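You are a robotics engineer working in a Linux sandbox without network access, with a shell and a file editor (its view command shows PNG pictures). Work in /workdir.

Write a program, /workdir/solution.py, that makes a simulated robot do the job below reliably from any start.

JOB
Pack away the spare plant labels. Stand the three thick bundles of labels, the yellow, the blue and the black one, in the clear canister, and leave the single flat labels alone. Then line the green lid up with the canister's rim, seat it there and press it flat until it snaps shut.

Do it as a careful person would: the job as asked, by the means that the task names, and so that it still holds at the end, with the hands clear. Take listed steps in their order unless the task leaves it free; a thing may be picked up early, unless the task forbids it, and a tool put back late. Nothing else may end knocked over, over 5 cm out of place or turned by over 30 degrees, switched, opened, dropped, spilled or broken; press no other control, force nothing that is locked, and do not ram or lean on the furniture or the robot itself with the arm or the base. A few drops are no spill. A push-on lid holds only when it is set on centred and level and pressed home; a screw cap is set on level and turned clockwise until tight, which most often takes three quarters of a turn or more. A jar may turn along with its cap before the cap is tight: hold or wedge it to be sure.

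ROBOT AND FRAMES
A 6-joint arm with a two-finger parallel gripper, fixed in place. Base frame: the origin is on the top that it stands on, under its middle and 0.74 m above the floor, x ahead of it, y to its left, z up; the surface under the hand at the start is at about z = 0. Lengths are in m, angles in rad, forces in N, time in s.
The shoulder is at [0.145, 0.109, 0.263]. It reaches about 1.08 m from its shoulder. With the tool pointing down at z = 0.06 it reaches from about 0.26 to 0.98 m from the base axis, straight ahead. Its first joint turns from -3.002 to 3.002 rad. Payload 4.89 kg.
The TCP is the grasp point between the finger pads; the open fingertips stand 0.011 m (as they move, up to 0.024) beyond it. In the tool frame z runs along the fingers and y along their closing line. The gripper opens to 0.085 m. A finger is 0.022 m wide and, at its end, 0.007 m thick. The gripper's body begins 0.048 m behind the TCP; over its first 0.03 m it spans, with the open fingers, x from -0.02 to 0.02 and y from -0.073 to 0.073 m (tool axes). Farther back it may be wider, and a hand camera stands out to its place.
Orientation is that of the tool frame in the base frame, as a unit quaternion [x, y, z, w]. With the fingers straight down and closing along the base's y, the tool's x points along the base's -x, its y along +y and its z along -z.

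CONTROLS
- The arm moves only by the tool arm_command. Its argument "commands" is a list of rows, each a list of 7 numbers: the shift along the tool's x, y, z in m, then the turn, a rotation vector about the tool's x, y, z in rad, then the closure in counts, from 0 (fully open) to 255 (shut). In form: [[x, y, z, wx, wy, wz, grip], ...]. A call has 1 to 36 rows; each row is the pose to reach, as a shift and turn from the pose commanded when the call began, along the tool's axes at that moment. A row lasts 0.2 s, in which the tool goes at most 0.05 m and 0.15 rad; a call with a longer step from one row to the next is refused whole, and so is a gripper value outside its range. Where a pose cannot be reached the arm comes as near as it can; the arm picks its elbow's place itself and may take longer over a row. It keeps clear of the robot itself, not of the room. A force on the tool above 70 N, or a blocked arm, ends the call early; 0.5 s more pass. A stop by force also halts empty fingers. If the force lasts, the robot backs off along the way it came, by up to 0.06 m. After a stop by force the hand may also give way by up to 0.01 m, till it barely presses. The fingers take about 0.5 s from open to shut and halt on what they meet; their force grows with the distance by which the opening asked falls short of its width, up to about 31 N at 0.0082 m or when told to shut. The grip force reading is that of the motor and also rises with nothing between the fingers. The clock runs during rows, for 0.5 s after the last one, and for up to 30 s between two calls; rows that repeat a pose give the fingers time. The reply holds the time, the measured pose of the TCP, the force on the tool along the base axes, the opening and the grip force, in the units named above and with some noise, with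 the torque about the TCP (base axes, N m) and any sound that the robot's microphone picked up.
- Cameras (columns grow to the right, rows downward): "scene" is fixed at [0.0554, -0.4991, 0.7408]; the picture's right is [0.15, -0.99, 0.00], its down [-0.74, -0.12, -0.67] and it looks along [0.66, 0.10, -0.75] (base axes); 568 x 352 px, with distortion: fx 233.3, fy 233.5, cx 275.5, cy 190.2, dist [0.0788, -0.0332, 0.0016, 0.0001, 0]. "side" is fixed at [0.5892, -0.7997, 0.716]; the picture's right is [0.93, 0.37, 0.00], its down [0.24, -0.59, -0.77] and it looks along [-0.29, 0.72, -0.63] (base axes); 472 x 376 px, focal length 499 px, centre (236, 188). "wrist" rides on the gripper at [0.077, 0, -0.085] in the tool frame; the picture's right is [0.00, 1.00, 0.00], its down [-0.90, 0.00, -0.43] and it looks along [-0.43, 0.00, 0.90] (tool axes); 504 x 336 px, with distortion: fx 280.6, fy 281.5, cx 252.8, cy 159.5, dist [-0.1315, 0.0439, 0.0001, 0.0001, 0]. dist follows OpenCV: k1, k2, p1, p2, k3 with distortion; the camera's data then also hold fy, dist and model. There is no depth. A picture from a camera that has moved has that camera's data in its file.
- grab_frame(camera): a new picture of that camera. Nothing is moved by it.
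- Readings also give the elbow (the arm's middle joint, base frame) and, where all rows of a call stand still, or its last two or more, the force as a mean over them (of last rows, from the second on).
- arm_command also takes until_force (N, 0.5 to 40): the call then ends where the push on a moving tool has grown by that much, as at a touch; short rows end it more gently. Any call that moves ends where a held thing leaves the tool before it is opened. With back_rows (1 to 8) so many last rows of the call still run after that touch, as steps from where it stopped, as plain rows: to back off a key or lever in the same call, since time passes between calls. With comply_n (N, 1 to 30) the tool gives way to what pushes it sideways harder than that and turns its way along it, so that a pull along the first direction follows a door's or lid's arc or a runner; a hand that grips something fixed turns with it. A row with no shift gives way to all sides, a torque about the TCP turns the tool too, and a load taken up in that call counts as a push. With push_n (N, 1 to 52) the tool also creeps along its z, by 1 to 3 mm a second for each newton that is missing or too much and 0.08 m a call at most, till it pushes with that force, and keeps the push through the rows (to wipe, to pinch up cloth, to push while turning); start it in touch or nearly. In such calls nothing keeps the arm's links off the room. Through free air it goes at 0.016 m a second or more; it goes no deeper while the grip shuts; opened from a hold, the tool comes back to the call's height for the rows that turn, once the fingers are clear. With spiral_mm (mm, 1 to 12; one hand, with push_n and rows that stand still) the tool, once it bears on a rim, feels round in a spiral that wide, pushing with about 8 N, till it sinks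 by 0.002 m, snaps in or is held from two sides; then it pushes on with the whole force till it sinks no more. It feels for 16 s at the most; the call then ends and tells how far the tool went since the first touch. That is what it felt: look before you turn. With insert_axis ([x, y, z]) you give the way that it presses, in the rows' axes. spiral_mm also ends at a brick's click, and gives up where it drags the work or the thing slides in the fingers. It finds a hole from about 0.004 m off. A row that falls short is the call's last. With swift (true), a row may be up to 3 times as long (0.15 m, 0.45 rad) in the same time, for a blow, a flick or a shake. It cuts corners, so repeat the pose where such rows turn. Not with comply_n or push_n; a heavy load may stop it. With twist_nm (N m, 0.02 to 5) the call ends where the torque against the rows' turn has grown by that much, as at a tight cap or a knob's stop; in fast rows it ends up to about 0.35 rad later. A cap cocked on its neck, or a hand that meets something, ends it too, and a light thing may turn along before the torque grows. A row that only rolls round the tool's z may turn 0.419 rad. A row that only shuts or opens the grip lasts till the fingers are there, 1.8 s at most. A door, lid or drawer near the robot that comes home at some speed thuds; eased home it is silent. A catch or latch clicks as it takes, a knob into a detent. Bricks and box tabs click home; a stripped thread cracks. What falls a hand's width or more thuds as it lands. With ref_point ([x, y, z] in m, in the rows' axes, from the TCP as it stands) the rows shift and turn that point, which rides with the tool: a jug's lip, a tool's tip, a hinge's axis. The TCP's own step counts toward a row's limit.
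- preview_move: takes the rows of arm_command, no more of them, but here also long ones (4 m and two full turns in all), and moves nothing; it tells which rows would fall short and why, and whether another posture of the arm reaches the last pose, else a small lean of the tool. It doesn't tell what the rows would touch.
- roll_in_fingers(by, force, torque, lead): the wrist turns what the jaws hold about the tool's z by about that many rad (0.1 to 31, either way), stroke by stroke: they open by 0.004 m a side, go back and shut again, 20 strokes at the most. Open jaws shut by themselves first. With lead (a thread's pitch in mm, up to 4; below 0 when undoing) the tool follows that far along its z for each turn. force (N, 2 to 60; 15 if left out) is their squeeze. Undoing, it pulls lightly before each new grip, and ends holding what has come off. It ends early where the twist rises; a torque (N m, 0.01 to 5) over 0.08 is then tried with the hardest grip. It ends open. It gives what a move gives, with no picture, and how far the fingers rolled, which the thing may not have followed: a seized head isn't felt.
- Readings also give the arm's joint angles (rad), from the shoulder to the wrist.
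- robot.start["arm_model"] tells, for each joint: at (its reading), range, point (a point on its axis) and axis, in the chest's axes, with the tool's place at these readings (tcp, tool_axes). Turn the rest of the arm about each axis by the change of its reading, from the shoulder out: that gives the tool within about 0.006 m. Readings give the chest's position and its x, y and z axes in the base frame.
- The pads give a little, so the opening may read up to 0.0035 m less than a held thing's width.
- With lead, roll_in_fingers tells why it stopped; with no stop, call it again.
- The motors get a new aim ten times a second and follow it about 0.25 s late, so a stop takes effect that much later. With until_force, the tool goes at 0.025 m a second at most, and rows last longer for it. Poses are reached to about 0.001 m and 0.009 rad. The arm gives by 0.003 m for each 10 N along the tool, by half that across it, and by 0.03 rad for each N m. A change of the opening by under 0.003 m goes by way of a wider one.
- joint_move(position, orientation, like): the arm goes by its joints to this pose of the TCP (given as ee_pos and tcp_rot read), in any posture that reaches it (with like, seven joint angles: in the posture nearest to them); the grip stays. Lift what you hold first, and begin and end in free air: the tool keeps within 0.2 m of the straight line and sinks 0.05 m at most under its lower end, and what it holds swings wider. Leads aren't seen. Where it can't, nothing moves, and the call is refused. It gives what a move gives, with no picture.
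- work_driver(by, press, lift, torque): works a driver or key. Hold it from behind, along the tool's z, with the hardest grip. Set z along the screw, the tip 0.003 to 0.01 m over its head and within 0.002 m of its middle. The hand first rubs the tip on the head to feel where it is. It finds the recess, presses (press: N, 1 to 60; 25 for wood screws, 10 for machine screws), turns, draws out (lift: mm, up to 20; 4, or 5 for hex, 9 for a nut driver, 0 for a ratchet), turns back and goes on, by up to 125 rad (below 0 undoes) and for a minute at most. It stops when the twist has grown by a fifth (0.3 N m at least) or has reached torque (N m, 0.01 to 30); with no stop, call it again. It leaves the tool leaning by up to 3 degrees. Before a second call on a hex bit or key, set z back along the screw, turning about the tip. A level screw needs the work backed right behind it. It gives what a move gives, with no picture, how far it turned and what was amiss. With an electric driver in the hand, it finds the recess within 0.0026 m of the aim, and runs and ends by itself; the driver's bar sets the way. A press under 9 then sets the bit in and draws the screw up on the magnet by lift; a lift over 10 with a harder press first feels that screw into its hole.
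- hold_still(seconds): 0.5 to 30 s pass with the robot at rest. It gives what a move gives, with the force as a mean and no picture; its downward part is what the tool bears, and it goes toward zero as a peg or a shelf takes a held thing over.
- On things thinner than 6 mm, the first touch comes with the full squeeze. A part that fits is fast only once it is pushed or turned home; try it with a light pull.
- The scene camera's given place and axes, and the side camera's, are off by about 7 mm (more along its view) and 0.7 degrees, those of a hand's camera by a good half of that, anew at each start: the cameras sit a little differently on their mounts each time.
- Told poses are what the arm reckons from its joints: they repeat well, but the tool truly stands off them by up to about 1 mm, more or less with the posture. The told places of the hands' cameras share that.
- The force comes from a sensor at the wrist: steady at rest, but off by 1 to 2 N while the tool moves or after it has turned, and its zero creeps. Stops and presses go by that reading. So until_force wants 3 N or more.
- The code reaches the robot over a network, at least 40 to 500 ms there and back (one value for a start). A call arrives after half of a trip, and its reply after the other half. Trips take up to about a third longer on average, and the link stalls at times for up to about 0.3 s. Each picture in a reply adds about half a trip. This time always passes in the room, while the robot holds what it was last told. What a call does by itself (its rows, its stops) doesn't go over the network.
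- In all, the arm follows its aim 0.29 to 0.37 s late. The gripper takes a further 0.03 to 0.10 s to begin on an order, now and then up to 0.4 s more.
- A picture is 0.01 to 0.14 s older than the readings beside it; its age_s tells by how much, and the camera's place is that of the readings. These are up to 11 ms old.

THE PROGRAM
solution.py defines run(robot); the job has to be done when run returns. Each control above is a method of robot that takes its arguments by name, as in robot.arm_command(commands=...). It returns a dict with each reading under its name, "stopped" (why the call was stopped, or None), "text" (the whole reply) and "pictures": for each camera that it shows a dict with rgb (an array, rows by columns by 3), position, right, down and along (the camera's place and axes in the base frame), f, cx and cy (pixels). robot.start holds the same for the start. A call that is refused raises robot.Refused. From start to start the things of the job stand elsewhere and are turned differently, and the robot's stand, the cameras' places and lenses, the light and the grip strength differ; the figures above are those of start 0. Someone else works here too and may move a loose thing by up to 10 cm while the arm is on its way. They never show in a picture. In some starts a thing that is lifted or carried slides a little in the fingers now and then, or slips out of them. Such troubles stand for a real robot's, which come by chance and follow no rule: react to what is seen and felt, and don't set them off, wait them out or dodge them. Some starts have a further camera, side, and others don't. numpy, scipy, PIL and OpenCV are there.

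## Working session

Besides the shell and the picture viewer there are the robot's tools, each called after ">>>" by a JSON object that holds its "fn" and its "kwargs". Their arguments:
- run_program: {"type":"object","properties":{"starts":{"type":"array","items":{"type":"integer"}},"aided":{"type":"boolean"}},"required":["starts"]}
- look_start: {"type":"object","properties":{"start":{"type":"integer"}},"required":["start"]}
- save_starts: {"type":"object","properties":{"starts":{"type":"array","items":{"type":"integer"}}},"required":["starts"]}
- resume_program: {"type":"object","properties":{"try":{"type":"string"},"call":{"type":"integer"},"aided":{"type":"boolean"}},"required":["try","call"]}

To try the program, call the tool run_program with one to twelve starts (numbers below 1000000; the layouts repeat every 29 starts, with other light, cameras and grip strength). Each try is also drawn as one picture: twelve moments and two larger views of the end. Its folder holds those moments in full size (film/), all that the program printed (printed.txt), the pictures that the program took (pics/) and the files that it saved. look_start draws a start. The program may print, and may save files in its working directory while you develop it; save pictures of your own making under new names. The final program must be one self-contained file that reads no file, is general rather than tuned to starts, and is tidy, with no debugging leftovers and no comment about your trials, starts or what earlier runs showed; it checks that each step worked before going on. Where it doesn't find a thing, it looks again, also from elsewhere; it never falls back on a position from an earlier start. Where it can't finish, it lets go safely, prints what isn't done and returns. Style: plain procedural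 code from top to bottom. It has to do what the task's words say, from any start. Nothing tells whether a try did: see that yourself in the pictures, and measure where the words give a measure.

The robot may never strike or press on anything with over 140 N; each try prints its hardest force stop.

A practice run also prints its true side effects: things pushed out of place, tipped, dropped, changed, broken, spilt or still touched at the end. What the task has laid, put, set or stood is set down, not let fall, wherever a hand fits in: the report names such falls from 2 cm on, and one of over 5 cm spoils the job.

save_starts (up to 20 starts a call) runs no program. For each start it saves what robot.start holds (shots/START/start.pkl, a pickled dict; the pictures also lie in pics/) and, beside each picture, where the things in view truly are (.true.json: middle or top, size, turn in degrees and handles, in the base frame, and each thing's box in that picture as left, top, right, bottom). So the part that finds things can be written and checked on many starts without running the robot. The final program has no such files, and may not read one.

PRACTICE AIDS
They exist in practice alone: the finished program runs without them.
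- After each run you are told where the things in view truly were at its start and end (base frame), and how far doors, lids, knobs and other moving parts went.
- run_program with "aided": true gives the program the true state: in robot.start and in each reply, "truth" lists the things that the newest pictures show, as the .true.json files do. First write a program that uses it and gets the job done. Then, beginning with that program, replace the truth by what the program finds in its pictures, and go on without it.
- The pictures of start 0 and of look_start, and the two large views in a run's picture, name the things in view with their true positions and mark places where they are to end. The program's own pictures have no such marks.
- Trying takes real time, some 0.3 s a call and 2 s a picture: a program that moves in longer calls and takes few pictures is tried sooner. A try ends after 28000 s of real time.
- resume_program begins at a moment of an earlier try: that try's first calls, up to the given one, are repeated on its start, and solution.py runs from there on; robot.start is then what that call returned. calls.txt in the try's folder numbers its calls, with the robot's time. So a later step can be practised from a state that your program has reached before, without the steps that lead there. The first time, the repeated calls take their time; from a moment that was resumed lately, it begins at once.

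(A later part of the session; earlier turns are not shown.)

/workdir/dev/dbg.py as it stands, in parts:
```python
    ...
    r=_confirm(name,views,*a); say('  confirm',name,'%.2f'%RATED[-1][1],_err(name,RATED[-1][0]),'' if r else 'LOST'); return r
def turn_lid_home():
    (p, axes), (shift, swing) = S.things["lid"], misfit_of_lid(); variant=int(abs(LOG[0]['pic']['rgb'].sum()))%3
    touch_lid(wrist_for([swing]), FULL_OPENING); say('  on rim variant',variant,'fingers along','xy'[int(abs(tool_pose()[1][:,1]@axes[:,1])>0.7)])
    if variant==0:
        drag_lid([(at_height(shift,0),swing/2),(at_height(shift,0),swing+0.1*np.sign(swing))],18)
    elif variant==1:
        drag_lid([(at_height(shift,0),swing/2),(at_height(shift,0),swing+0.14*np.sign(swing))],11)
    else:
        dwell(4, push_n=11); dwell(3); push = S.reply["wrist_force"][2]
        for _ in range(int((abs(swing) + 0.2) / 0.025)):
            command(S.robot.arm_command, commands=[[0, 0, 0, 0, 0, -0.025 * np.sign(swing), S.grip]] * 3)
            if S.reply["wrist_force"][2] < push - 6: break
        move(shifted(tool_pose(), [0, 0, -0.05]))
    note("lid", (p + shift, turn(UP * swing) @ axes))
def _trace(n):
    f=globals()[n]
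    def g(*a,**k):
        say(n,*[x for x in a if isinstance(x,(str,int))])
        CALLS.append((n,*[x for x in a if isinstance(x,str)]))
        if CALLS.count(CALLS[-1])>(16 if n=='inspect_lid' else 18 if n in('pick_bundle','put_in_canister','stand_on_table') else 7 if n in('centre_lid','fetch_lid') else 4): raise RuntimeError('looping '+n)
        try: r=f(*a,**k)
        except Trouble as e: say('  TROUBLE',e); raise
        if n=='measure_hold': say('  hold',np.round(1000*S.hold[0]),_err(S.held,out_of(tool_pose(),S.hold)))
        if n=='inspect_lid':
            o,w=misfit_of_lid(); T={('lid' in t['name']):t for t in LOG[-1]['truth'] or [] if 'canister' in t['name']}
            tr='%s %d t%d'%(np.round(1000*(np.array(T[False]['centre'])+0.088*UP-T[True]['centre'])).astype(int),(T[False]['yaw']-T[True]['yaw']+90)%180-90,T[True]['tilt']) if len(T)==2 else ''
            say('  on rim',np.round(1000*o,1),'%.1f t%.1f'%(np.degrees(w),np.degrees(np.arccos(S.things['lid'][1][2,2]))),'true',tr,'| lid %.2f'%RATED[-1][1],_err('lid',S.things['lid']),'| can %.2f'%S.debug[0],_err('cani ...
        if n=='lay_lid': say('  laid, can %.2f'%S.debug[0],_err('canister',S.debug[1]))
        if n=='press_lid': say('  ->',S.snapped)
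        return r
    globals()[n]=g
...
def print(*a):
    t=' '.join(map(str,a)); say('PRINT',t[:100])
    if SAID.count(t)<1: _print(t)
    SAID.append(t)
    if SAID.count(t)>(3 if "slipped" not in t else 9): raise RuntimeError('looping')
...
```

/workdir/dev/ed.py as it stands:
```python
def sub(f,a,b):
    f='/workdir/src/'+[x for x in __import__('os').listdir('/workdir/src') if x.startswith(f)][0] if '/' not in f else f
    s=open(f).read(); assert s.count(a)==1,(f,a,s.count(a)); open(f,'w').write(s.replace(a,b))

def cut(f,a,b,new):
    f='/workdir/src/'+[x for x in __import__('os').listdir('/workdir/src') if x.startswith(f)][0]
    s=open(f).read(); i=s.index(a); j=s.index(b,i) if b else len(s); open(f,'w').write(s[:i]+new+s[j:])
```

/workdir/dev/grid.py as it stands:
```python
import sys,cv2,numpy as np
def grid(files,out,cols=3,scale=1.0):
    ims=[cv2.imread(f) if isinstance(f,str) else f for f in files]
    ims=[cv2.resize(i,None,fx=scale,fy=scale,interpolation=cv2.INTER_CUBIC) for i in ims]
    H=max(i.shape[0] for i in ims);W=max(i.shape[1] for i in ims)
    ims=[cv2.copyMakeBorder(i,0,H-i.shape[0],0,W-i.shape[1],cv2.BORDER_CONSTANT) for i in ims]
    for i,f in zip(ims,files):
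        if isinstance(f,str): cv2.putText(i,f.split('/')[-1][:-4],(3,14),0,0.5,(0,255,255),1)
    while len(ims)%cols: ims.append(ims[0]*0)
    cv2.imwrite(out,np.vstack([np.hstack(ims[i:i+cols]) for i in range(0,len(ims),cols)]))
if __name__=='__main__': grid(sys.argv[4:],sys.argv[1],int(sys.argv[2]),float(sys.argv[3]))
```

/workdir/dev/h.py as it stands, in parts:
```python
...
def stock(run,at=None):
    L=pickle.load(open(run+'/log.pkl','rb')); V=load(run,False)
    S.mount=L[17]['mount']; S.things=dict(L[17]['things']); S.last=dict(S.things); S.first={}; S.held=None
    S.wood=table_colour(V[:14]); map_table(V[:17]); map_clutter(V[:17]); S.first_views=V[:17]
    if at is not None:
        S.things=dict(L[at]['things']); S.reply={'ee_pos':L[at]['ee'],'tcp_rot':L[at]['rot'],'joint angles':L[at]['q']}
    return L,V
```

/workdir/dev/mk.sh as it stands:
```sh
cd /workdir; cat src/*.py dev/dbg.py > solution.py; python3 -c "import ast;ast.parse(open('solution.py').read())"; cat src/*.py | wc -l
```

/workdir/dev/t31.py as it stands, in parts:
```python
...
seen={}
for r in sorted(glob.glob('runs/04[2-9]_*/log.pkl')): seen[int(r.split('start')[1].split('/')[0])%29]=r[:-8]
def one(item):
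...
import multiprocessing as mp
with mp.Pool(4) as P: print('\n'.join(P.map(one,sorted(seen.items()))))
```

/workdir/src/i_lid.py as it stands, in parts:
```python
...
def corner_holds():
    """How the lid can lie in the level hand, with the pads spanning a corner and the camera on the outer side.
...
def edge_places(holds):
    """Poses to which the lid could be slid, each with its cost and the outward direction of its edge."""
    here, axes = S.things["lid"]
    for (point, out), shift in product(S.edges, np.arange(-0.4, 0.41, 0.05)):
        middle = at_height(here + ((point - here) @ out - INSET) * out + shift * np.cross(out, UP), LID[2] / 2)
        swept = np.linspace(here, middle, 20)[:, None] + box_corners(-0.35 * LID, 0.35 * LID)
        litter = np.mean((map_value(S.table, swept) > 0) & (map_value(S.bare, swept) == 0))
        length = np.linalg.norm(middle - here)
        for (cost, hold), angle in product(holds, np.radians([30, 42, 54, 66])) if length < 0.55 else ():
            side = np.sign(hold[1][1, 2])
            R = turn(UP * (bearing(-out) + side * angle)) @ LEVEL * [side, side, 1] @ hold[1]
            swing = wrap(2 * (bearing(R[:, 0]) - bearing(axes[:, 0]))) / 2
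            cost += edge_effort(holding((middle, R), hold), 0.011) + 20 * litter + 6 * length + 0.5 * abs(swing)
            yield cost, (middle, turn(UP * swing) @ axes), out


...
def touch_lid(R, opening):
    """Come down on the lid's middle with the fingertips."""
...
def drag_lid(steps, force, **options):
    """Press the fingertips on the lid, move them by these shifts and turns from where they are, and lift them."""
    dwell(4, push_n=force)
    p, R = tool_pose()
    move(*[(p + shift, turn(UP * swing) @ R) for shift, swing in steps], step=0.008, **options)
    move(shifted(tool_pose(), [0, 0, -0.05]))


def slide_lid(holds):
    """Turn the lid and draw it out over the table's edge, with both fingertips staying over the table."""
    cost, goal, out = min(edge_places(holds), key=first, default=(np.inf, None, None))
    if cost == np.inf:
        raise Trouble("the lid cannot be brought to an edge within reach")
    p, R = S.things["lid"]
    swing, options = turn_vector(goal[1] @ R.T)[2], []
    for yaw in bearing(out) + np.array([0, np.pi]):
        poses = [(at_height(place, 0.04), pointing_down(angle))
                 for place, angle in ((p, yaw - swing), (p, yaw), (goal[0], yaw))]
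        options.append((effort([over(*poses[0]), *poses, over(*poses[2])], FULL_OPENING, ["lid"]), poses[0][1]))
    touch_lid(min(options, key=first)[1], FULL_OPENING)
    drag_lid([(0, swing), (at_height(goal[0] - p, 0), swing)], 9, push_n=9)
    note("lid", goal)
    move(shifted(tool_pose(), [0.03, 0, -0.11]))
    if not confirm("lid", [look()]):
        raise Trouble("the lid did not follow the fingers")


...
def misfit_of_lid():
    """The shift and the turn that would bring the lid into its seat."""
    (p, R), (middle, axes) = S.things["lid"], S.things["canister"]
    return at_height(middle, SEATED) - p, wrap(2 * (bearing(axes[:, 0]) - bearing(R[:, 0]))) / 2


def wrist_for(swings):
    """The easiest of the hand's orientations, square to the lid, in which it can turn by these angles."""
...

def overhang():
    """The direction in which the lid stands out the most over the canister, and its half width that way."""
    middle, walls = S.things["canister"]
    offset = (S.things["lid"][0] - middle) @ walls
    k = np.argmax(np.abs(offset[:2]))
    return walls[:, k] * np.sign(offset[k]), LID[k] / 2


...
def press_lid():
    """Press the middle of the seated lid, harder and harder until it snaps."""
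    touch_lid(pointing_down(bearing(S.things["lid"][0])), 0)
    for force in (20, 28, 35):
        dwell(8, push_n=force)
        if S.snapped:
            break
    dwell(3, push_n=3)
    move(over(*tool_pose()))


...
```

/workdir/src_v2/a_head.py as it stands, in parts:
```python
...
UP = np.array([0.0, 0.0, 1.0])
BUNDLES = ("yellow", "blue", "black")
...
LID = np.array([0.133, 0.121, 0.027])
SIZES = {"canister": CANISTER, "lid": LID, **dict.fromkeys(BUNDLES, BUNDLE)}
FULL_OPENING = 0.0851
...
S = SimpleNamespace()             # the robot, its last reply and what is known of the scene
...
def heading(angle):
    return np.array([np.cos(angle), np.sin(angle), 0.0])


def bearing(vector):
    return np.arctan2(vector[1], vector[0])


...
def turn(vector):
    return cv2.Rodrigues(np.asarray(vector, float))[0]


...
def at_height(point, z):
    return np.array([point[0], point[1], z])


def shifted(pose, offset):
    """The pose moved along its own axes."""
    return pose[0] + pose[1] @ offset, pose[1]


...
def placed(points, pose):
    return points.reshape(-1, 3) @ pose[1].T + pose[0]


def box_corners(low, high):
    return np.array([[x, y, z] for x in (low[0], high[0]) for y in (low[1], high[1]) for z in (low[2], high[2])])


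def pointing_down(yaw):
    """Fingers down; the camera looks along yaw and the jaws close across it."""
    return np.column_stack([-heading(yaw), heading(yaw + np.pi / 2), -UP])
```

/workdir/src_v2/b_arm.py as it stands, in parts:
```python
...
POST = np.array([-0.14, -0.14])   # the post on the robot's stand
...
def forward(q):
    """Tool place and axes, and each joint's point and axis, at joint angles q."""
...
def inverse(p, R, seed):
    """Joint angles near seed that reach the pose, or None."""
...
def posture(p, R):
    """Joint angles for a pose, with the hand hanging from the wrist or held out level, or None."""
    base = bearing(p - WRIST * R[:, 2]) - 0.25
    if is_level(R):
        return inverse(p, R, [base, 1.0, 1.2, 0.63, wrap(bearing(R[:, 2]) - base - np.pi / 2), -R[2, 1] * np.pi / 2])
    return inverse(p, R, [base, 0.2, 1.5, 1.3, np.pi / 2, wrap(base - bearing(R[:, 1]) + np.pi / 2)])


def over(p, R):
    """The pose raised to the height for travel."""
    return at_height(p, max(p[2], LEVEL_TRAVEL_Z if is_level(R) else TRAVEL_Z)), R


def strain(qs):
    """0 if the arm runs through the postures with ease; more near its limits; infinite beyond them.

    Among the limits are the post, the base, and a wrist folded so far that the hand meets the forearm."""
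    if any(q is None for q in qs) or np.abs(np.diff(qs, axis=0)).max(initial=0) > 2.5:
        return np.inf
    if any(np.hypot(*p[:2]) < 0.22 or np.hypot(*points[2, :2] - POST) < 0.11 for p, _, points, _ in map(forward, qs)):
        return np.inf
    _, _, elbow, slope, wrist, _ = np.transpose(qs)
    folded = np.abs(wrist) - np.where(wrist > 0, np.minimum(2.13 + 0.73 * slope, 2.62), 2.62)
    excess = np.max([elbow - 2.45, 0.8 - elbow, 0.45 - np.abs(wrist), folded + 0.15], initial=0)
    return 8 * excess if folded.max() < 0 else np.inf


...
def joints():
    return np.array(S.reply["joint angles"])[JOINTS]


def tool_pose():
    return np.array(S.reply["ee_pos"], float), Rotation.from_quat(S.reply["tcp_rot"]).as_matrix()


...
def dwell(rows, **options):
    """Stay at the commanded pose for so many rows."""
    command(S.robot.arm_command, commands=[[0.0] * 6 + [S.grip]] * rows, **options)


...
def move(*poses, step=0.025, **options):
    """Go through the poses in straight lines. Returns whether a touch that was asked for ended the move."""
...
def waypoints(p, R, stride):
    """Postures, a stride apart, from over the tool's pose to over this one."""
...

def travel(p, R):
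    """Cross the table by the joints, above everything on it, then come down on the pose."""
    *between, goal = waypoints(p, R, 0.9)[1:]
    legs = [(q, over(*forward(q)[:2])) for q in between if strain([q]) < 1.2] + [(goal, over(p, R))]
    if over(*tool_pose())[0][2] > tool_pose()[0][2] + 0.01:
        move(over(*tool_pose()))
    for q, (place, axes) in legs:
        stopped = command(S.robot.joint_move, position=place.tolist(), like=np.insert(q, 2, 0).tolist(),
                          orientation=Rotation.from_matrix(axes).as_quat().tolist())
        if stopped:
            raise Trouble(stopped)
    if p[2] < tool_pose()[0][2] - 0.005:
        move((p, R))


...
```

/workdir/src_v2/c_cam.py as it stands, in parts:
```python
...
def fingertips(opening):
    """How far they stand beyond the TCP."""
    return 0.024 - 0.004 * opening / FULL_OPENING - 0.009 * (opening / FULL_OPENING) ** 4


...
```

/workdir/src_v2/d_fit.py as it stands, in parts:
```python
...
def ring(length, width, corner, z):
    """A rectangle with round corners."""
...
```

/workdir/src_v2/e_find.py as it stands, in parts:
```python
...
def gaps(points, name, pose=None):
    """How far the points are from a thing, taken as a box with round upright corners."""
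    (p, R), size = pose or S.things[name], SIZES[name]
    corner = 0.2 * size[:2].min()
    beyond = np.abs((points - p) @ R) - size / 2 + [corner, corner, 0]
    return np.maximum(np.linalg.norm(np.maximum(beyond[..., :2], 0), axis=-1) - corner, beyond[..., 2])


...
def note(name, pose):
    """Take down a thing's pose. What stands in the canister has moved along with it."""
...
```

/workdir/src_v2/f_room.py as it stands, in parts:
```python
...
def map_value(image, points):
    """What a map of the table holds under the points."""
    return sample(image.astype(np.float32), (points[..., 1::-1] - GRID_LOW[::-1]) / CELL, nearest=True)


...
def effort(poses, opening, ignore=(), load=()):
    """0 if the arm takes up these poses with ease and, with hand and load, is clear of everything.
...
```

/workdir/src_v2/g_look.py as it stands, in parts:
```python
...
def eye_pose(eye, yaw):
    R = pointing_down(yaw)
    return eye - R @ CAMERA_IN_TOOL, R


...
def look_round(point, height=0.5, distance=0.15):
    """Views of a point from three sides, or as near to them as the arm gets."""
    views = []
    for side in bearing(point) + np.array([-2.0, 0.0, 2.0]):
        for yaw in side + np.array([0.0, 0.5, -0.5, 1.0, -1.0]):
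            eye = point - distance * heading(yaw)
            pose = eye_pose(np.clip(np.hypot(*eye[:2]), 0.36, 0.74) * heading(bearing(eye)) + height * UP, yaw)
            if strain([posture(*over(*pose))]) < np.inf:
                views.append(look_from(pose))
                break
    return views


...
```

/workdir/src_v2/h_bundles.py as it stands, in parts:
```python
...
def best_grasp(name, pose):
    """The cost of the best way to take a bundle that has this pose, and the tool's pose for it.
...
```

```bash
cd /workdir && python3 - <<'E'
exec(open('dev/ed.py').read())
cut('/workdir/dev/dbg.py'[9:] if False else 'i_lid','def turn_lid_home():','def overhang():','''def turn_lid_home():
    """Turn the centred lid on through the line, where it drops from under the fingertips."""
    (p, axes), (shift, swing) = S.things["lid"], misfit_of_lid()
    swings = [swing / 2, swing + np.copysign(0.14, swing)]
    touch_lid(wrist_for(swings), FULL_OPENING)
    drag_lid([(at_height(shift, 0), angle) for angle in swings], 11)
    note("lid", (p + shift, turn(UP * swing) @ axes))


''')
s=open('dev/dbg.py').read(); open('dev/dbg.py','w').write(s[:s.index('def turn_lid_home')]+s[s.index('def _trace(n):'):])
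sub('b_arm','''    if any(np.hypot(*p[:2]) < 0.22 or np.hypot(*points[2, :2] - POST) < 0.11 for p, _, points, _ in map(forward, qs)):
        return np.inf
''','''    for p, _, points, axes in map(forward, qs):
        housing = points[2] + np.outer([0, 0.05, 0.1], axes[2])
        if np.hypot(*p[:2]) < 0.22 or np.linalg.norm(housing[:, :2] - POST, axis=1).min() < 0.12:
            return np.inf
''')
sub('b_arm','''def travel(p, R):
    """Cross the table by the joints, above everything on it, then come down on the pose."""
    *between, goal = waypoints(p, R, 0.9)[1:]
    legs = [(q, over(*forward(q)[:2])) for q in between if strain([q]) < 1.2] + [(goal, over(p, R))]
    if over(*tool_pose())[0][2] > tool_pose()[0][2] + 0.01:
        move(over(*tool_pose()))
''','''def rise():
    """Go up to the height for travel, and further out as well where the robot's body would be in the way."""
    (p, R), z = over(*tool_pose()), tool_pose()[0][2]
    if np.hypot(*p[:2]) < 0.45 and strain([inverse(p, R, joints())]) == np.inf:
        move((at_height(p, max(z, 0.25)), R), (p + 0.08 * heading(bearing(p)), R))
    elif p[2] > z + 0.01:
        move((p, R))


def travel(p, R):
    """Cross the table by the joints, above everything on it, then come down on the pose."""
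    rise()
    *between, goal = waypoints(p, R, 0.9)[1:]
    legs = [(q, over(*forward(q)[:2])) for q in between if strain([q]) < 1.2] + [(goal, over(p, R))]
''')
sub('j_run',"    move(over(*tool_pose()))\n","    rise()\n")
sub('i_lid',"    dwell(3, push_n=3)\n    move(over(*tool_pose()))\n","    dwell(3, push_n=3)\n    rise()\n")
sub('i_lid',"move(shifted(tool_pose(), [0.03, 0, -0.11]))","move(shifted(tool_pose(), [0, 0, -0.11]))")
sub('i_lid','''        swept = np.linspace(here, middle, 20)[:, None] + box_corners(-0.35 * LID, 0.35 * LID)
        litter = np.mean((map_value(S.table, swept) > 0) & (map_value(S.bare, swept) == 0))
        length = np.linalg.norm(middle - here)
        for (cost, hold), angle in product(holds, np.radians([30, 42, 54, 66])) if length < 0.55 else ():
''','''        length = np.linalg.norm(middle - here)
        if length > 0.55 or strain([posture(*over(middle, pointing_down(bearing(middle))))]) == np.inf:
            continue
        swept = np.linspace(here, middle, 20)[:, None] + box_corners(-0.35 * LID, 0.35 * LID)
        litter = np.mean((map_value(S.table, swept) > 0) & (map_value(S.bare, swept) == 0))
        for (cost, hold), angle in product(holds, np.radians([30, 42, 54, 66])):
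''')
sub('g_look','''        for yaw in side + np.array([0.0, 0.5, -0.5, 1.0, -1.0]):
            eye = point - distance * heading(yaw)
            pose = eye_pose(np.clip(np.hypot(*eye[:2]), 0.36, 0.74) * heading(bearing(eye)) + height * UP, yaw)
''','''        for yaw, nearest in product(side + np.array([0.0, 0.5, -0.5, 1.0, -1.0]), (0.36, 0.44)):
            eye = point - distance * heading(yaw)
            pose = eye_pose(np.clip(np.hypot(*eye[:2]), nearest, 0.74) * heading(bearing(eye)) + height * UP, yaw)
''')
E
cat > dev/t31.py.new <<'E'
E
rm dev/t31.py.new; sed -i "s#runs/04\[2-9\]_\*/log.pkl#runs/0[67][0-9]_*/log.pkl#; s/mp.Pool(4)/mp.Pool(2)/" dev/t31.py; python3 dev/t31.py | cut -c1-150
```

```text
0 [3.2 2.6 3.  2.5] edge 4.7 d 0.26 c 0.0 a -65 [0.  1.1 1.2] | lay 1.0 off 6 th -64 [-0.8  1.2  2.3] 4.2s
1 [3.1 2.1 3.  2. ] edge 3.5 d 0.08 c 0.4 a -41 [0.6 1.1 1.8] | lay 0.4 off 14 th 40 [-0.5  2.5 -2.3] 4.6s
2 [2.2 2.2 1.8 1.7] edge 3.2 d 0.21 c 0.0 a -54 [-0.   1.1  1.4] | lay 0.0 off 12 th 29 [-1.2  2.3 -2.1] 4.5s
3 [1.1 5.9 1.4 2.3] edge 4.3 d 0.26 c 0.0 a -65 [0.  1.1 1.2] | lay 0.0 off 6 th -64 [-1.7  2.3 -0.6] 4.4s
4 [1.8 1.4 1.4 1. ] edge 2.8 d 0.26 c 0.0 a -54 [0.9 1.1 1.3] | lay 0.0 off 10 th -39 [-0.2  1.2  2. ] 4.3s
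5 [2.  2.3 2.3 1.9] edge 3.9 d 0.26 c 0.0 a -65 [0.  1.1 1.2] | lay 0.2 off 14 th -35 [-0.9  2.4 -2.4] 4.1s
6 [1.6 0.9 1.5 1. ] edge 2.0 d 0.12 c 0.0 a -66 [0.5 1.2 1.5] | lay 0.0 off 8 th 40 [-0.7  2.1 -2. ] 5.6s
7 [1.8 1.5 1.  1.1] edge 2.7 d 0.08 c 0.4 a -41 [0.6 1.1 1.8] | lay 0.0 off 10 th -40 [-0.9  1.2  1.2] 4.7s
8 [1.7 0.8 1.5 1.1] edge 3.0 d 0.26 c 0.0 a -65 [0.  1.1 1.2] | lay 0.0 off 8 th 39 [-0.7  1.6  2.3] 4.1s
9 [1.8 3.1 1.9 2.7] edge 4.9 d 0.26 c 0.0 a -65 [0.  1.1 1.2] | lay 0.7 off 16 th -29 [-1.2  2.4 -2.4] 4.2s
10 [2.  6.2 1.8 6.2] edge 5.3 d 0.36 c 0.9 a 42 [0.7 1.4 2.4] | lay 0.0 off 14 th -40 [-1.1  2.1 -2.1] 4.6s
11 [2.2 2.  2.1 1.8] edge 3.7 d 0.26 c 0.0 a -65 [0.  1.1 1.2] | lay 0.0 off 14 th -35 [-1.   2.3 -2.3] 4.1s
12 [2.2 2.7 1.8 2.1] edge 3.1 d 0.12 c 0.0 a -54 [0.6 1.2 1.6] | lay 0.3 off 12 th 29 [-0.6  2.4 -1.9] 5.1s
13 [3.1 1.  3.8 1.2] edge 2.6 d 0.16 c 0.0 a -65 [-0.2  1.1  1.4] | lay 0.0 off 8 th 39 [-1.6  1.1  1. ] 4.3s
14 [1.7 1.5 1.4 1.3] edge 2.9 d 0.21 c 0.0 a -53 [-0.1  1.3  1.5] | lay 0.0 off 10 th -40 [-1.2  2.3 -2.1] 4.5s
15 [2.1 1.4 1.7 1.6] edge 3.3 d 0.26 c 0.0 a -65 [-0.   1.1  1.2] | lay 0.0 off 8 th 34 [-1.4  1.1  0.6] 4.3s
16 [1.9 2.2 1.6 2.1] edge 4.1 d 0.26 c 0.0 a -65 [0.  1.1 1.2] | lay 0.0 off 16 th -30 [-1.1  2.3 -2.3] 4.1s
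17 [2.4 1.5 2.1 1.7] edge 3.5 d 0.26 c 0.0 a -65 [0.  1.1 1.2] | lay 0.0 off 8 th 39 [-1.5  1.1  0.6] 4.1s
18 [2.6 2.4 2.3 2.1] edge 4.3 d 0.26 c 0.0 a -65 [0.  1.1 1.2] | lay 0.1 off 12 th 24 [-0.9  2.4 -2.2] 4.0s
19 [4.3 2.3 2.9 2.1] edge 4.1 d 0.26 c 0.0 a -65 [0.  1.1 1.2] | lay 0.5 off 6 th -65 [-1.4  2.4 -1.9] 4.2s
20 [ 0.9 10.4  1.3  8.8] edge 4.7 d 0.36 c 1.1 a 41 [0.7 1.2 2.4] | lay 0.0 off 8 th -40 [-1.1  2.3 -1.8] 3.0s
21 [2.1 2.2 1.6 2. ] edge 3.9 d 0.26 c 0.0 a -65 [0.  1.1 1.2] | lay 0.0 off 10 th -40 [-1.5  1.2  0.9] 3.6s
22 [2.1 2.7 2.  2.9] edge 4.7 d 0.26 c 0.0 a -65 [0.  1.1 1.2] | lay 0.0 off 16 th 64 [-1.   2.4 -2.3] 4.4s
23 [2.2 2.1 2.5 1.8] edge 4.4 d 0.12 c 0.6 a -42 [1.5 1.1 1.7] | lay 0.0 off 14 th -35 [ 0.3  2.4 -2.3] 5.4s
24 [1.7 1.6 1.4 1.1] edge 3.0 d 0.26 c 0.0 a -65 [0.  1.1 1.2] | lay 0.0 off 10 th -40 [-1.5  1.5  1. ] 3.9s
25 [1.8 1.6 1.7 1.3] edge 2.8 d 0.21 c 0.0 a -54 [-0.   1.1  1.4] | lay 0.0 off 10 th -40 [-1.1  2.2 -2.2] 4.5s
26 [1.3 4.3 1.6 4.1] edge 5.0 d 0.40 c 0.6 a 42 [0.8 1.2 2.3] | lay 0.0 off 8 th -35 [-0.9  2.2 -2.3] 3.8s
27 [1.5 2.  1.7 2.1] edge 3.9 d 0.26 c 0.0 a -65 [-0.1  1.3  1.3] | lay 1.0 off 8 th 40 [-1.6  2.4 -1. ] 4.3s
28 [2.  3.8 1.7 4.1] edge 5.3 d 0.40 c 1.0 a 41 [0.8 1.2 2.3] | lay 0.0 off 14 th -40 [-1.   2.3 -2.2] 3.9s
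```

```bash
cd /workdir && cat > dev/t39.py <<'E'
exec(open('/workdir/dev/h.py').read())
seen={}
for r in sorted(glob.glob('runs/0[67][0-9]_*/log.pkl')): seen[int(r.split('start')[1].split('/')[0])%29]=r[:-8]
def free(name,pose):
    pts=placed(np.vstack([ring(*SIZES[name][:2],0,0),[0,0,0]]),pose)
    return map_value(S.table,pts).all() and map_value(S.heights,pts).max()<0.03 and np.hypot(*pose[0][:2])>0.27 and all(gaps(pts*[1,1,0]+S.things[o][0][2]*UP,o).min()>0.005 for o in S.things if o!=name)
def one(item):
    s,r=item; L,V=stock(r); base=dict(S.things); out=[]; rng=np.random.default_rng(s); n=0
    for name in base:
        for a in rng.uniform(0,6.3)+np.arange(5)*1.257:
            S.things=dict(base); pose=base[name][0]+0.1*heading(a),base[name][1]
            if not free(name,pose): continue
            S.things[name]=pose; n+=1
            if name in BUNDLES: c=best_grasp(name,pose)[0]; bad=c>12
            else:
                for b in BUNDLES: S.things.pop(b,None)
                if name=='canister':
                    c=min(c for c,h in corner_holds()); bad=c>6
                    c2=min(strain([posture(at_height(pose[0],z),pointing_down(bearing(pose[1][:,1])+y)) for z in (0.14,0.38)]) for y in (0,np.pi)); bad|=c2>3; c=(round(c,1),round(c2,1))
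                else:
                    c=min(effort([over(pose[0],pointing_down(y)),(at_height(pose[0],0.04),pointing_down(y))],FULL_OPENING,['lid']) for y in np.arange(4)*1.57); bad=c>5
            if bad: out.append('%s %s %s'%(name,np.round(pose[0][:2],2),np.round(c,1)))
    return '%d (%d) %s'%(s,n,'; '.join(out))
import multiprocessing as mp
with mp.Pool(2) as P: print('\n'.join(P.map(one,sorted(seen.items()))))
N=[]
look_from=lambda pose: pose
for r in (0.3,0.4,0.5,0.6,0.7,0.8,0.9): print(r,[''.join(str(len(look_round(r*heading(b),*a))) for b in np.arange(-1.8,2.1,0.2)) for a in ((),(0.465,0.22))])
E
python3 dev/t39.py
```

```text
0 (19) 
1 (18) 
2 (18) 
3 (21) 
4 (18) 
5 (20) 
6 (20) 
7 (15) 
8 (14) 
9 (17) 
10 (15) 
11 (16) 
12 (18) 
13 (20) 
14 (18) 
15 (20) 
16 (19) 
17 (18) 
18 (18) 
19 (18) 
20 (17) 
21 (19) 
22 (17) 
23 (18) lid [0.15 0.36] inf
24 (15) 
25 (20) 
26 (18) 
27 (17) 
28 (16) 
0.3 ['02233333333333333333', '22233333333333333332']
0.4 ['02333333333333333333', '22333333333333333333']
0.5 ['01333333333333333333', '02333333333333333333']
0.6 ['02333333333333333333', '02333333333333333333']
0.7 ['02333333333333333333', '02333333333333333333']
0.8 ['02333333333333333333', '02333333333333333333']
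0.9 ['02333333333333333333', '02333333333333333333']
```

```bash
cd /workdir && cat > dev/t38.py <<'E'
exec(open('/workdir/dev/h.py').read())
for z in (0.18,0.27,0.38,0.52):
    print(z,[(round(float(b),1),round(float(max([r for r in np.arange(0.25,0.6,0.01) if strain([posture(r*heading(b)+z*UP,pointing_down(b))])==np.inf],default=0)),2)) for b in np.arange(0.5,2.5,0.1)])
E
python3 dev/t38.py
```

```text
0.18 [(0.5, 0.0), (0.6, 0.33), (0.7, 0.34), (0.8, 0.34), (0.9, 0.34), (1.0, 0.33), (1.1, 0.33), (1.2, 0.33), (1.3, 0.33), (1.4, 0.34), (1.5, 0.34), (1.6, 0.34), (1.7, 0.33), (1.8, 0.33), (1.9, 0.33), (2.0, 0.32), (2.1, 0.0), (2.2, 0.0), (2.3, 0.0), (2.4, 0.0)]
0.27 [(0.5, 0.0), (0.6, 0.39), (0.7, 0.39), (0.8, 0.39), (0.9, 0.39), (1.0, 0.39), (1.1, 0.39), (1.2, 0.39), (1.3, 0.39), (1.4, 0.39), (1.5, 0.39), (1.6, 0.39), (1.7, 0.39), (1.8, 0.39), (1.9, 0.38), (2.0, 0.37), (2.1, 0.0), (2.2, 0.0), (2.3, 0.0), (2.4, 0.0)]
0.38 [(0.5, 0.39), (0.6, 0.42), (0.7, 0.42), (0.8, 0.42), (0.9, 0.42), (1.0, 0.42), (1.1, 0.42), (1.2, 0.42), (1.3, 0.42), (1.4, 0.43), (1.5, 0.43), (1.6, 0.43), (1.7, 0.43), (1.8, 0.42), (1.9, 0.42), (2.0, 0.39), (2.1, 0.0), (2.2, 0.0), (2.3, 0.0), (2.4, 0.0)]
0.52 [(0.5, 0.37), (0.6, 0.41), (0.7, 0.41), (0.8, 0.41), (0.9, 0.41), (1.0, 0.41), (1.1, 0.41), (1.2, 0.41), (1.3, 0.42), (1.4, 0.42), (1.5, 0.42), (1.6, 0.42), (1.7, 0.42), (1.8, 0.42), (1.9, 0.41), (2.0, 0.38), (2.1, 0.0), (2.2, 0.0), (2.3, 0.0), (2.4, 0.0)]
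```

```bash
cd /workdir && wc -l src/*.py && cat src/a_head.py src/b_arm.py
```

```text
  113 src/a_head.py
  206 src/b_arm.py
  140 src/c_cam.py
  115 src/d_fit.py
  166 src/e_find.py
   95 src/f_room.py
   93 src/g_look.py
  165 src/h_bundles.py
  309 src/i_lid.py
   58 src/j_run.py
 1460 total
"""Stand three bundles of plant labels in a clear canister, then seat its lid and snap it shut.

A pose is a pair: a place and a matrix whose columns are the axes, both in the base frame.
"""
from collections import Counter
from itertools import product
from types import SimpleNamespace

import cv2
import numpy as np
from scipy import ndimage
from scipy.optimize import least_squares
from scipy.spatial.transform import Rotation

UP = np.array([0.0, 0.0, 1.0])
BUNDLES = ("yellow", "blue", "black")
BUNDLE = np.array([0.025, 0.031, 0.138])
CANISTER = np.array([0.124, 0.112, 0.184])
LID = np.array([0.133, 0.121, 0.027])
SIZES = {"canister": CANISTER, "lid": LID, **dict.fromkeys(BUNDLES, BUNDLE)}

FULL_OPENING = 0.0851
TIP = 0.0222                      # fingertips beyond the TCP at an opening near 0.03 m
FINGER, PAD = 0.022, 0.0375       # a finger's width and its pad's length
CAMERA_IN_TOOL = np.array([0.077, 0.0, -0.085])
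TRAVEL_Z = 0.38                   # TCP heights at which the hand and its load clear everything
LEVEL_TRAVEL_Z = 0.33

CELL = 0.004                      # the maps of the table
GRID_LOW, GRID_HIGH = (-0.3, -1.0), (1.05, 0.9)

S = SimpleNamespace()             # the robot, its last reply and what is known of the scene


class Trouble(Exception):
    """A step did not work."""


def title(name):
    return f"the {name} bundle" if name in BUNDLES else f"the {name}"


# ---------------------------------------------------------------- geometry

def first(option):
    return option[0]


def wrap(angle):
    return (angle + np.pi) % (2 * np.pi) - np.pi


def heading(angle):
    return np.array([np.cos(angle), np.sin(angle), 0.0])


def bearing(vector):
    return np.arctan2(vector[1], vector[0])


def unit(vector):
    return vector / (np.linalg.norm(vector) + 1e-12)


def turn(vector):
    return cv2.Rodrigues(np.asarray(vector, float))[0]


def turn_vector(R):
    return Rotation.from_matrix(R).as_rotvec()


def turn_onto(a, b):
    """The shortest turn that brings direction a onto b."""
    return turn(unit(np.cross(a, b)) * np.arccos(np.clip(a @ b, -1, 1)))


def at_height(point, z):
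    return np.array([point[0], point[1], z])


def shifted(pose, offset):
    """The pose moved along its own axes."""
    return pose[0] + pose[1] @ offset, pose[1]


def within(frame, pose):
    return frame[1].T @ (pose[0] - frame[0]), frame[1].T @ pose[1]


def out_of(frame, pose):
    return frame[0] + frame[1] @ pose[0], frame[1] @ pose[1]


def holding(pose, hold):
    """The tool's pose in which a thing that lies so in the hand has this pose."""
    R = pose[1] @ hold[1].T
    return pose[0] - R @ hold[0], R


def placed(points, pose):
    return points.reshape(-1, 3) @ pose[1].T + pose[0]


def box_corners(low, high):
    return np.array([[x, y, z] for x in (low[0], high[0]) for y in (low[1], high[1]) for z in (low[2], high[2])])


def pointing_down(yaw):
    """Fingers down; the camera looks along yaw and the jaws close across it."""
    return np.column_stack([-heading(yaw), heading(yaw + np.pi / 2), -UP])


# ---------------------------------------------------------------- arm

JOINTS = [0, 1, 3, 4, 5, 6]       # the readings that belong to real joints
POST = np.array([-0.14, -0.14])   # the post on the robot's stand
POST_ANGLE = -1.9                 # the first joint's angle at which the forearm nears it
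WRIST = 0.242                     # the last two joints' axes cross this far behind the TCP


def load_arm_model(start):
    model, chest = start["arm_model"], np.array(start["chest position"])
    axes = np.array(model["axis"])[JOINTS]
    S.arm = SimpleNamespace(
        zero=np.array(model["at"])[JOINTS], limits=np.array(model["range"])[JOINTS],
        points=np.array(model["point"])[JOINTS] + chest,
        axes=axes / np.linalg.norm(axes, axis=1, keepdims=True),
        tcp=np.array(model["tcp"]) + chest,
        tool=Rotation.from_matrix(np.array(model["tool_axes"]).T).as_matrix())
    S.arm.limits[0, 0] = POST_ANGLE


def forward(q):
    """Tool place and axes, and each joint's point and axis, at joint angles q."""
    R, shift, points, axes = np.eye(3), np.zeros(3), [], []
    for point, axis, angle in zip(S.arm.points, S.arm.axes, q - S.arm.zero):
        points.append(R @ point + shift)
        axes.append(R @ axis)
        Q = turn(axis * angle)
        shift, R = shift + R @ (point - Q @ point), R @ Q
    return R @ S.arm.tcp + shift, R @ S.arm.tool, np.array(points), np.array(axes)


def inverse(p, R, seed):
    """Joint angles near seed that reach the pose, or None."""
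    q = np.array(seed, float)
    for _ in range(40):
        place, tool, points, axes = forward(q)
        error = np.r_[p - place, 0.3 * turn_vector(R @ tool.T)]
        if np.linalg.norm(error) < 2e-4:
            middle = S.arm.limits.mean(1)
            q = wrap(q - middle) + middle
            inside = (q > S.arm.limits[:, 0] + 0.04) & (q < S.arm.limits[:, 1] - 0.04)
            return q if inside.all() else None
        J = np.vstack([np.cross(axes, place - points).T, 0.3 * axes.T])
        step = np.linalg.solve(J.T @ J + 1e-5 * np.eye(6), J.T @ error)
        q += step / max(1.0, np.abs(step).max() / 0.5)
    return None


def is_level(R):
    return abs(R[2, 1]) > 0.7


def posture(p, R):
    """Joint angles for a pose, with the hand hanging from the wrist or held out level, or None."""
    base = bearing(p - WRIST * R[:, 2]) - 0.25
    if is_level(R):
        return inverse(p, R, [base, 1.0, 1.2, 0.63, wrap(bearing(R[:, 2]) - base - np.pi / 2), -R[2, 1] * np.pi / 2])
    return inverse(p, R, [base, 0.2, 1.5, 1.3, np.pi / 2, wrap(base - bearing(R[:, 1]) + np.pi / 2)])


def over(p, R):
    """The pose raised to the height for travel."""
    return at_height(p, max(p[2], LEVEL_TRAVEL_Z if is_level(R) else TRAVEL_Z)), R


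def strain(qs):
    """0 if the arm runs through the postures with ease; more near its limits; infinite beyond them.

    Among the limits are the post, the base, and a wrist folded so far that the hand meets the forearm."""
    if any(q is None for q in qs) or np.abs(np.diff(qs, axis=0)).max(initial=0) > 2.5:
        return np.inf
    for p, _, points, axes in map(forward, qs):
        housing = points[2] + np.outer([0, 0.05, 0.1], axes[2])
        if np.hypot(*p[:2]) < 0.22 or np.linalg.norm(housing[:, :2] - POST, axis=1).min() < 0.12:
            return np.inf
    _, _, elbow, slope, wrist, _ = np.transpose(qs)
    folded = np.abs(wrist) - np.where(wrist > 0, np.minimum(2.13 + 0.73 * slope, 2.62), 2.62)
    excess = np.max([elbow - 2.45, 0.8 - elbow, 0.45 - np.abs(wrist), folded + 0.15], initial=0)
    return 8 * excess if folded.max() < 0 else np.inf


def arm_spine(q):
    """Points along the middle of the forearm and the wrist."""
    p, R, (_, _, elbow, near, far, _), _ = forward(q)
    centre = p - WRIST * R[:, 2]
    links = [np.linspace(1.2 * a - 0.2 * b, b, 4) for a, b in ((near, far), (far, centre))]
    return np.vstack([np.linspace(elbow, near, 10), *links, centre - 0.02 * R[:, 2]])


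def joints():
    return np.array(S.reply["joint angles"])[JOINTS]


def tool_pose():
    return np.array(S.reply["ee_pos"], float), Rotation.from_quat(S.reply["tcp_rot"]).as_matrix()


def command(control, **arguments):
    """Call one of the robot's moves. Returns why it stopped early, or None."""
    try:
        S.reply = control(**arguments)
    except S.robot.Refused as refusal:
        raise Trouble(f"a move was refused: {refusal}")
    S.snapped |= "snap" in str(S.reply.get("heard"))
    if S.held and ("left the tool" in (S.reply["stopped"] or "") or S.reply["grip_width"] < 0.01):
        name, S.held = S.held, None
        S.last[name] = tool_pose()
        raise Trouble(f"{title(name)} slipped out")
    return S.reply["stopped"]


def dwell(rows, **options):
    """Stay at the commanded pose for so many rows."""
    command(S.robot.arm_command, commands=[[0.0] * 6 + [S.grip]] * rows, **options)


def follow(poses, **options):
    """Run through the poses, one a row. Returns why the move stopped early, or None."""
    poses = list(poses) + [poses[-1]]
    for k in range(0, len(poses), 36):
        here, part = tool_pose(), poses[k:k + 36]
        rows = [[*map(float, p), *map(float, turn_vector(R)), S.grip] for p, R in (within(here, pose) for pose in part)]
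        stopped = command(S.robot.arm_command, commands=rows, **options)
        if stopped:
            return stopped
        p, R = within(tool_pose(), part[-1])
        if np.linalg.norm(p) > 0.012 or np.linalg.norm(turn_vector(R)) > 0.06:
            raise Trouble("the arm fell short of a pose")
    return None


def path(poses, step):
    """Short steps from where the tool is through the poses."""
    steps, (p0, R0) = [], tool_pose()
    for p1, R1 in poses:
        w = turn_vector(R0.T @ R1)
        n = int(max(np.linalg.norm(p1 - p0) / step, np.linalg.norm(w) / min(0.1, 7 * step))) + 1
        steps += [(p0 + (p1 - p0) * k / n, R0 @ turn(w * k / n)) for k in range(1, n + 1)]
        p0, R0 = p1, R1
    return steps


def move(*poses, step=0.025, **options):
    """Go through the poses in straight lines. Returns whether a touch that was asked for ended the move."""
    stopped = follow(path(poses, step), **options)
    if stopped and "left the tool" in stopped:    # not a held thing, but one that the fingers only touched
        stopped = follow(path(poses[-1:], step), **options)
    if stopped and "until_force" not in options:
        raise Trouble(stopped)
    return bool(stopped)


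def waypoints(p, R, stride):
    """Postures, a stride apart, from over the tool's pose to over this one."""
    start, goal = inverse(*over(*tool_pose()), joints()), posture(*over(p, R))
    if goal is None:
        raise Trouble("a pose is out of reach")
    start = joints() if start is None else start
    return np.linspace(start, goal, int((np.abs(goal - start) * [1, 1, 1, 1, 1, 0.5]).max() / stride) + 2)


def rise():
    """Go up to the height for travel, and further out as well where the robot's body would be in the way."""
    (p, R), z = over(*tool_pose()), tool_pose()[0][2]
    if np.hypot(*p[:2]) < 0.45 and strain([inverse(p, R, joints())]) == np.inf:
        move((at_height(p, max(z, 0.25)), R), (p + 0.08 * heading(bearing(p)), R))
    elif p[2] > z + 0.01:
        move((p, R))


def travel(p, R):
    """Cross the table by the joints, above everything on it, then come down on the pose."""
    rise()
    *between, goal = waypoints(p, R, 0.9)[1:]
    legs = [(q, over(*forward(q)[:2])) for q in between if strain([q]) < 1.2] + [(goal, over(p, R))]
    for q, (place, axes) in legs:
        stopped = command(S.robot.joint_move, position=place.tolist(), like=np.insert(q, 2, 0).tolist(),
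                          orientation=Rotation.from_matrix(axes).as_quat().tolist())
        if stopped:
            raise Trouble(stopped)
    if p[2] < tool_pose()[0][2] - 0.005:
        move((p, R))


def set_grip(opening):
    """Open the jaws to this width, or shut them with 0. Returns the width reached."""
    S.grip = int(round(255 * (1 - opening / FULL_OPENING)))
    dwell(4)
    return S.reply["grip_width"]


def take(name, narrowest, widest):
    """Shut the jaws on a thing, and note how it lies in the hand."""
    pose = S.things.pop(name)
    if not narrowest < set_grip(0) < widest:
        set_grip(0.045)
        raise Trouble("the jaws did not close on the right thing")
    S.held, S.hold = name, within(tool_pose(), pose)


def release(opening):
    name, S.held = S.held, None
    note(name, out_of(tool_pose(), S.hold))
    set_grip(opening)
```

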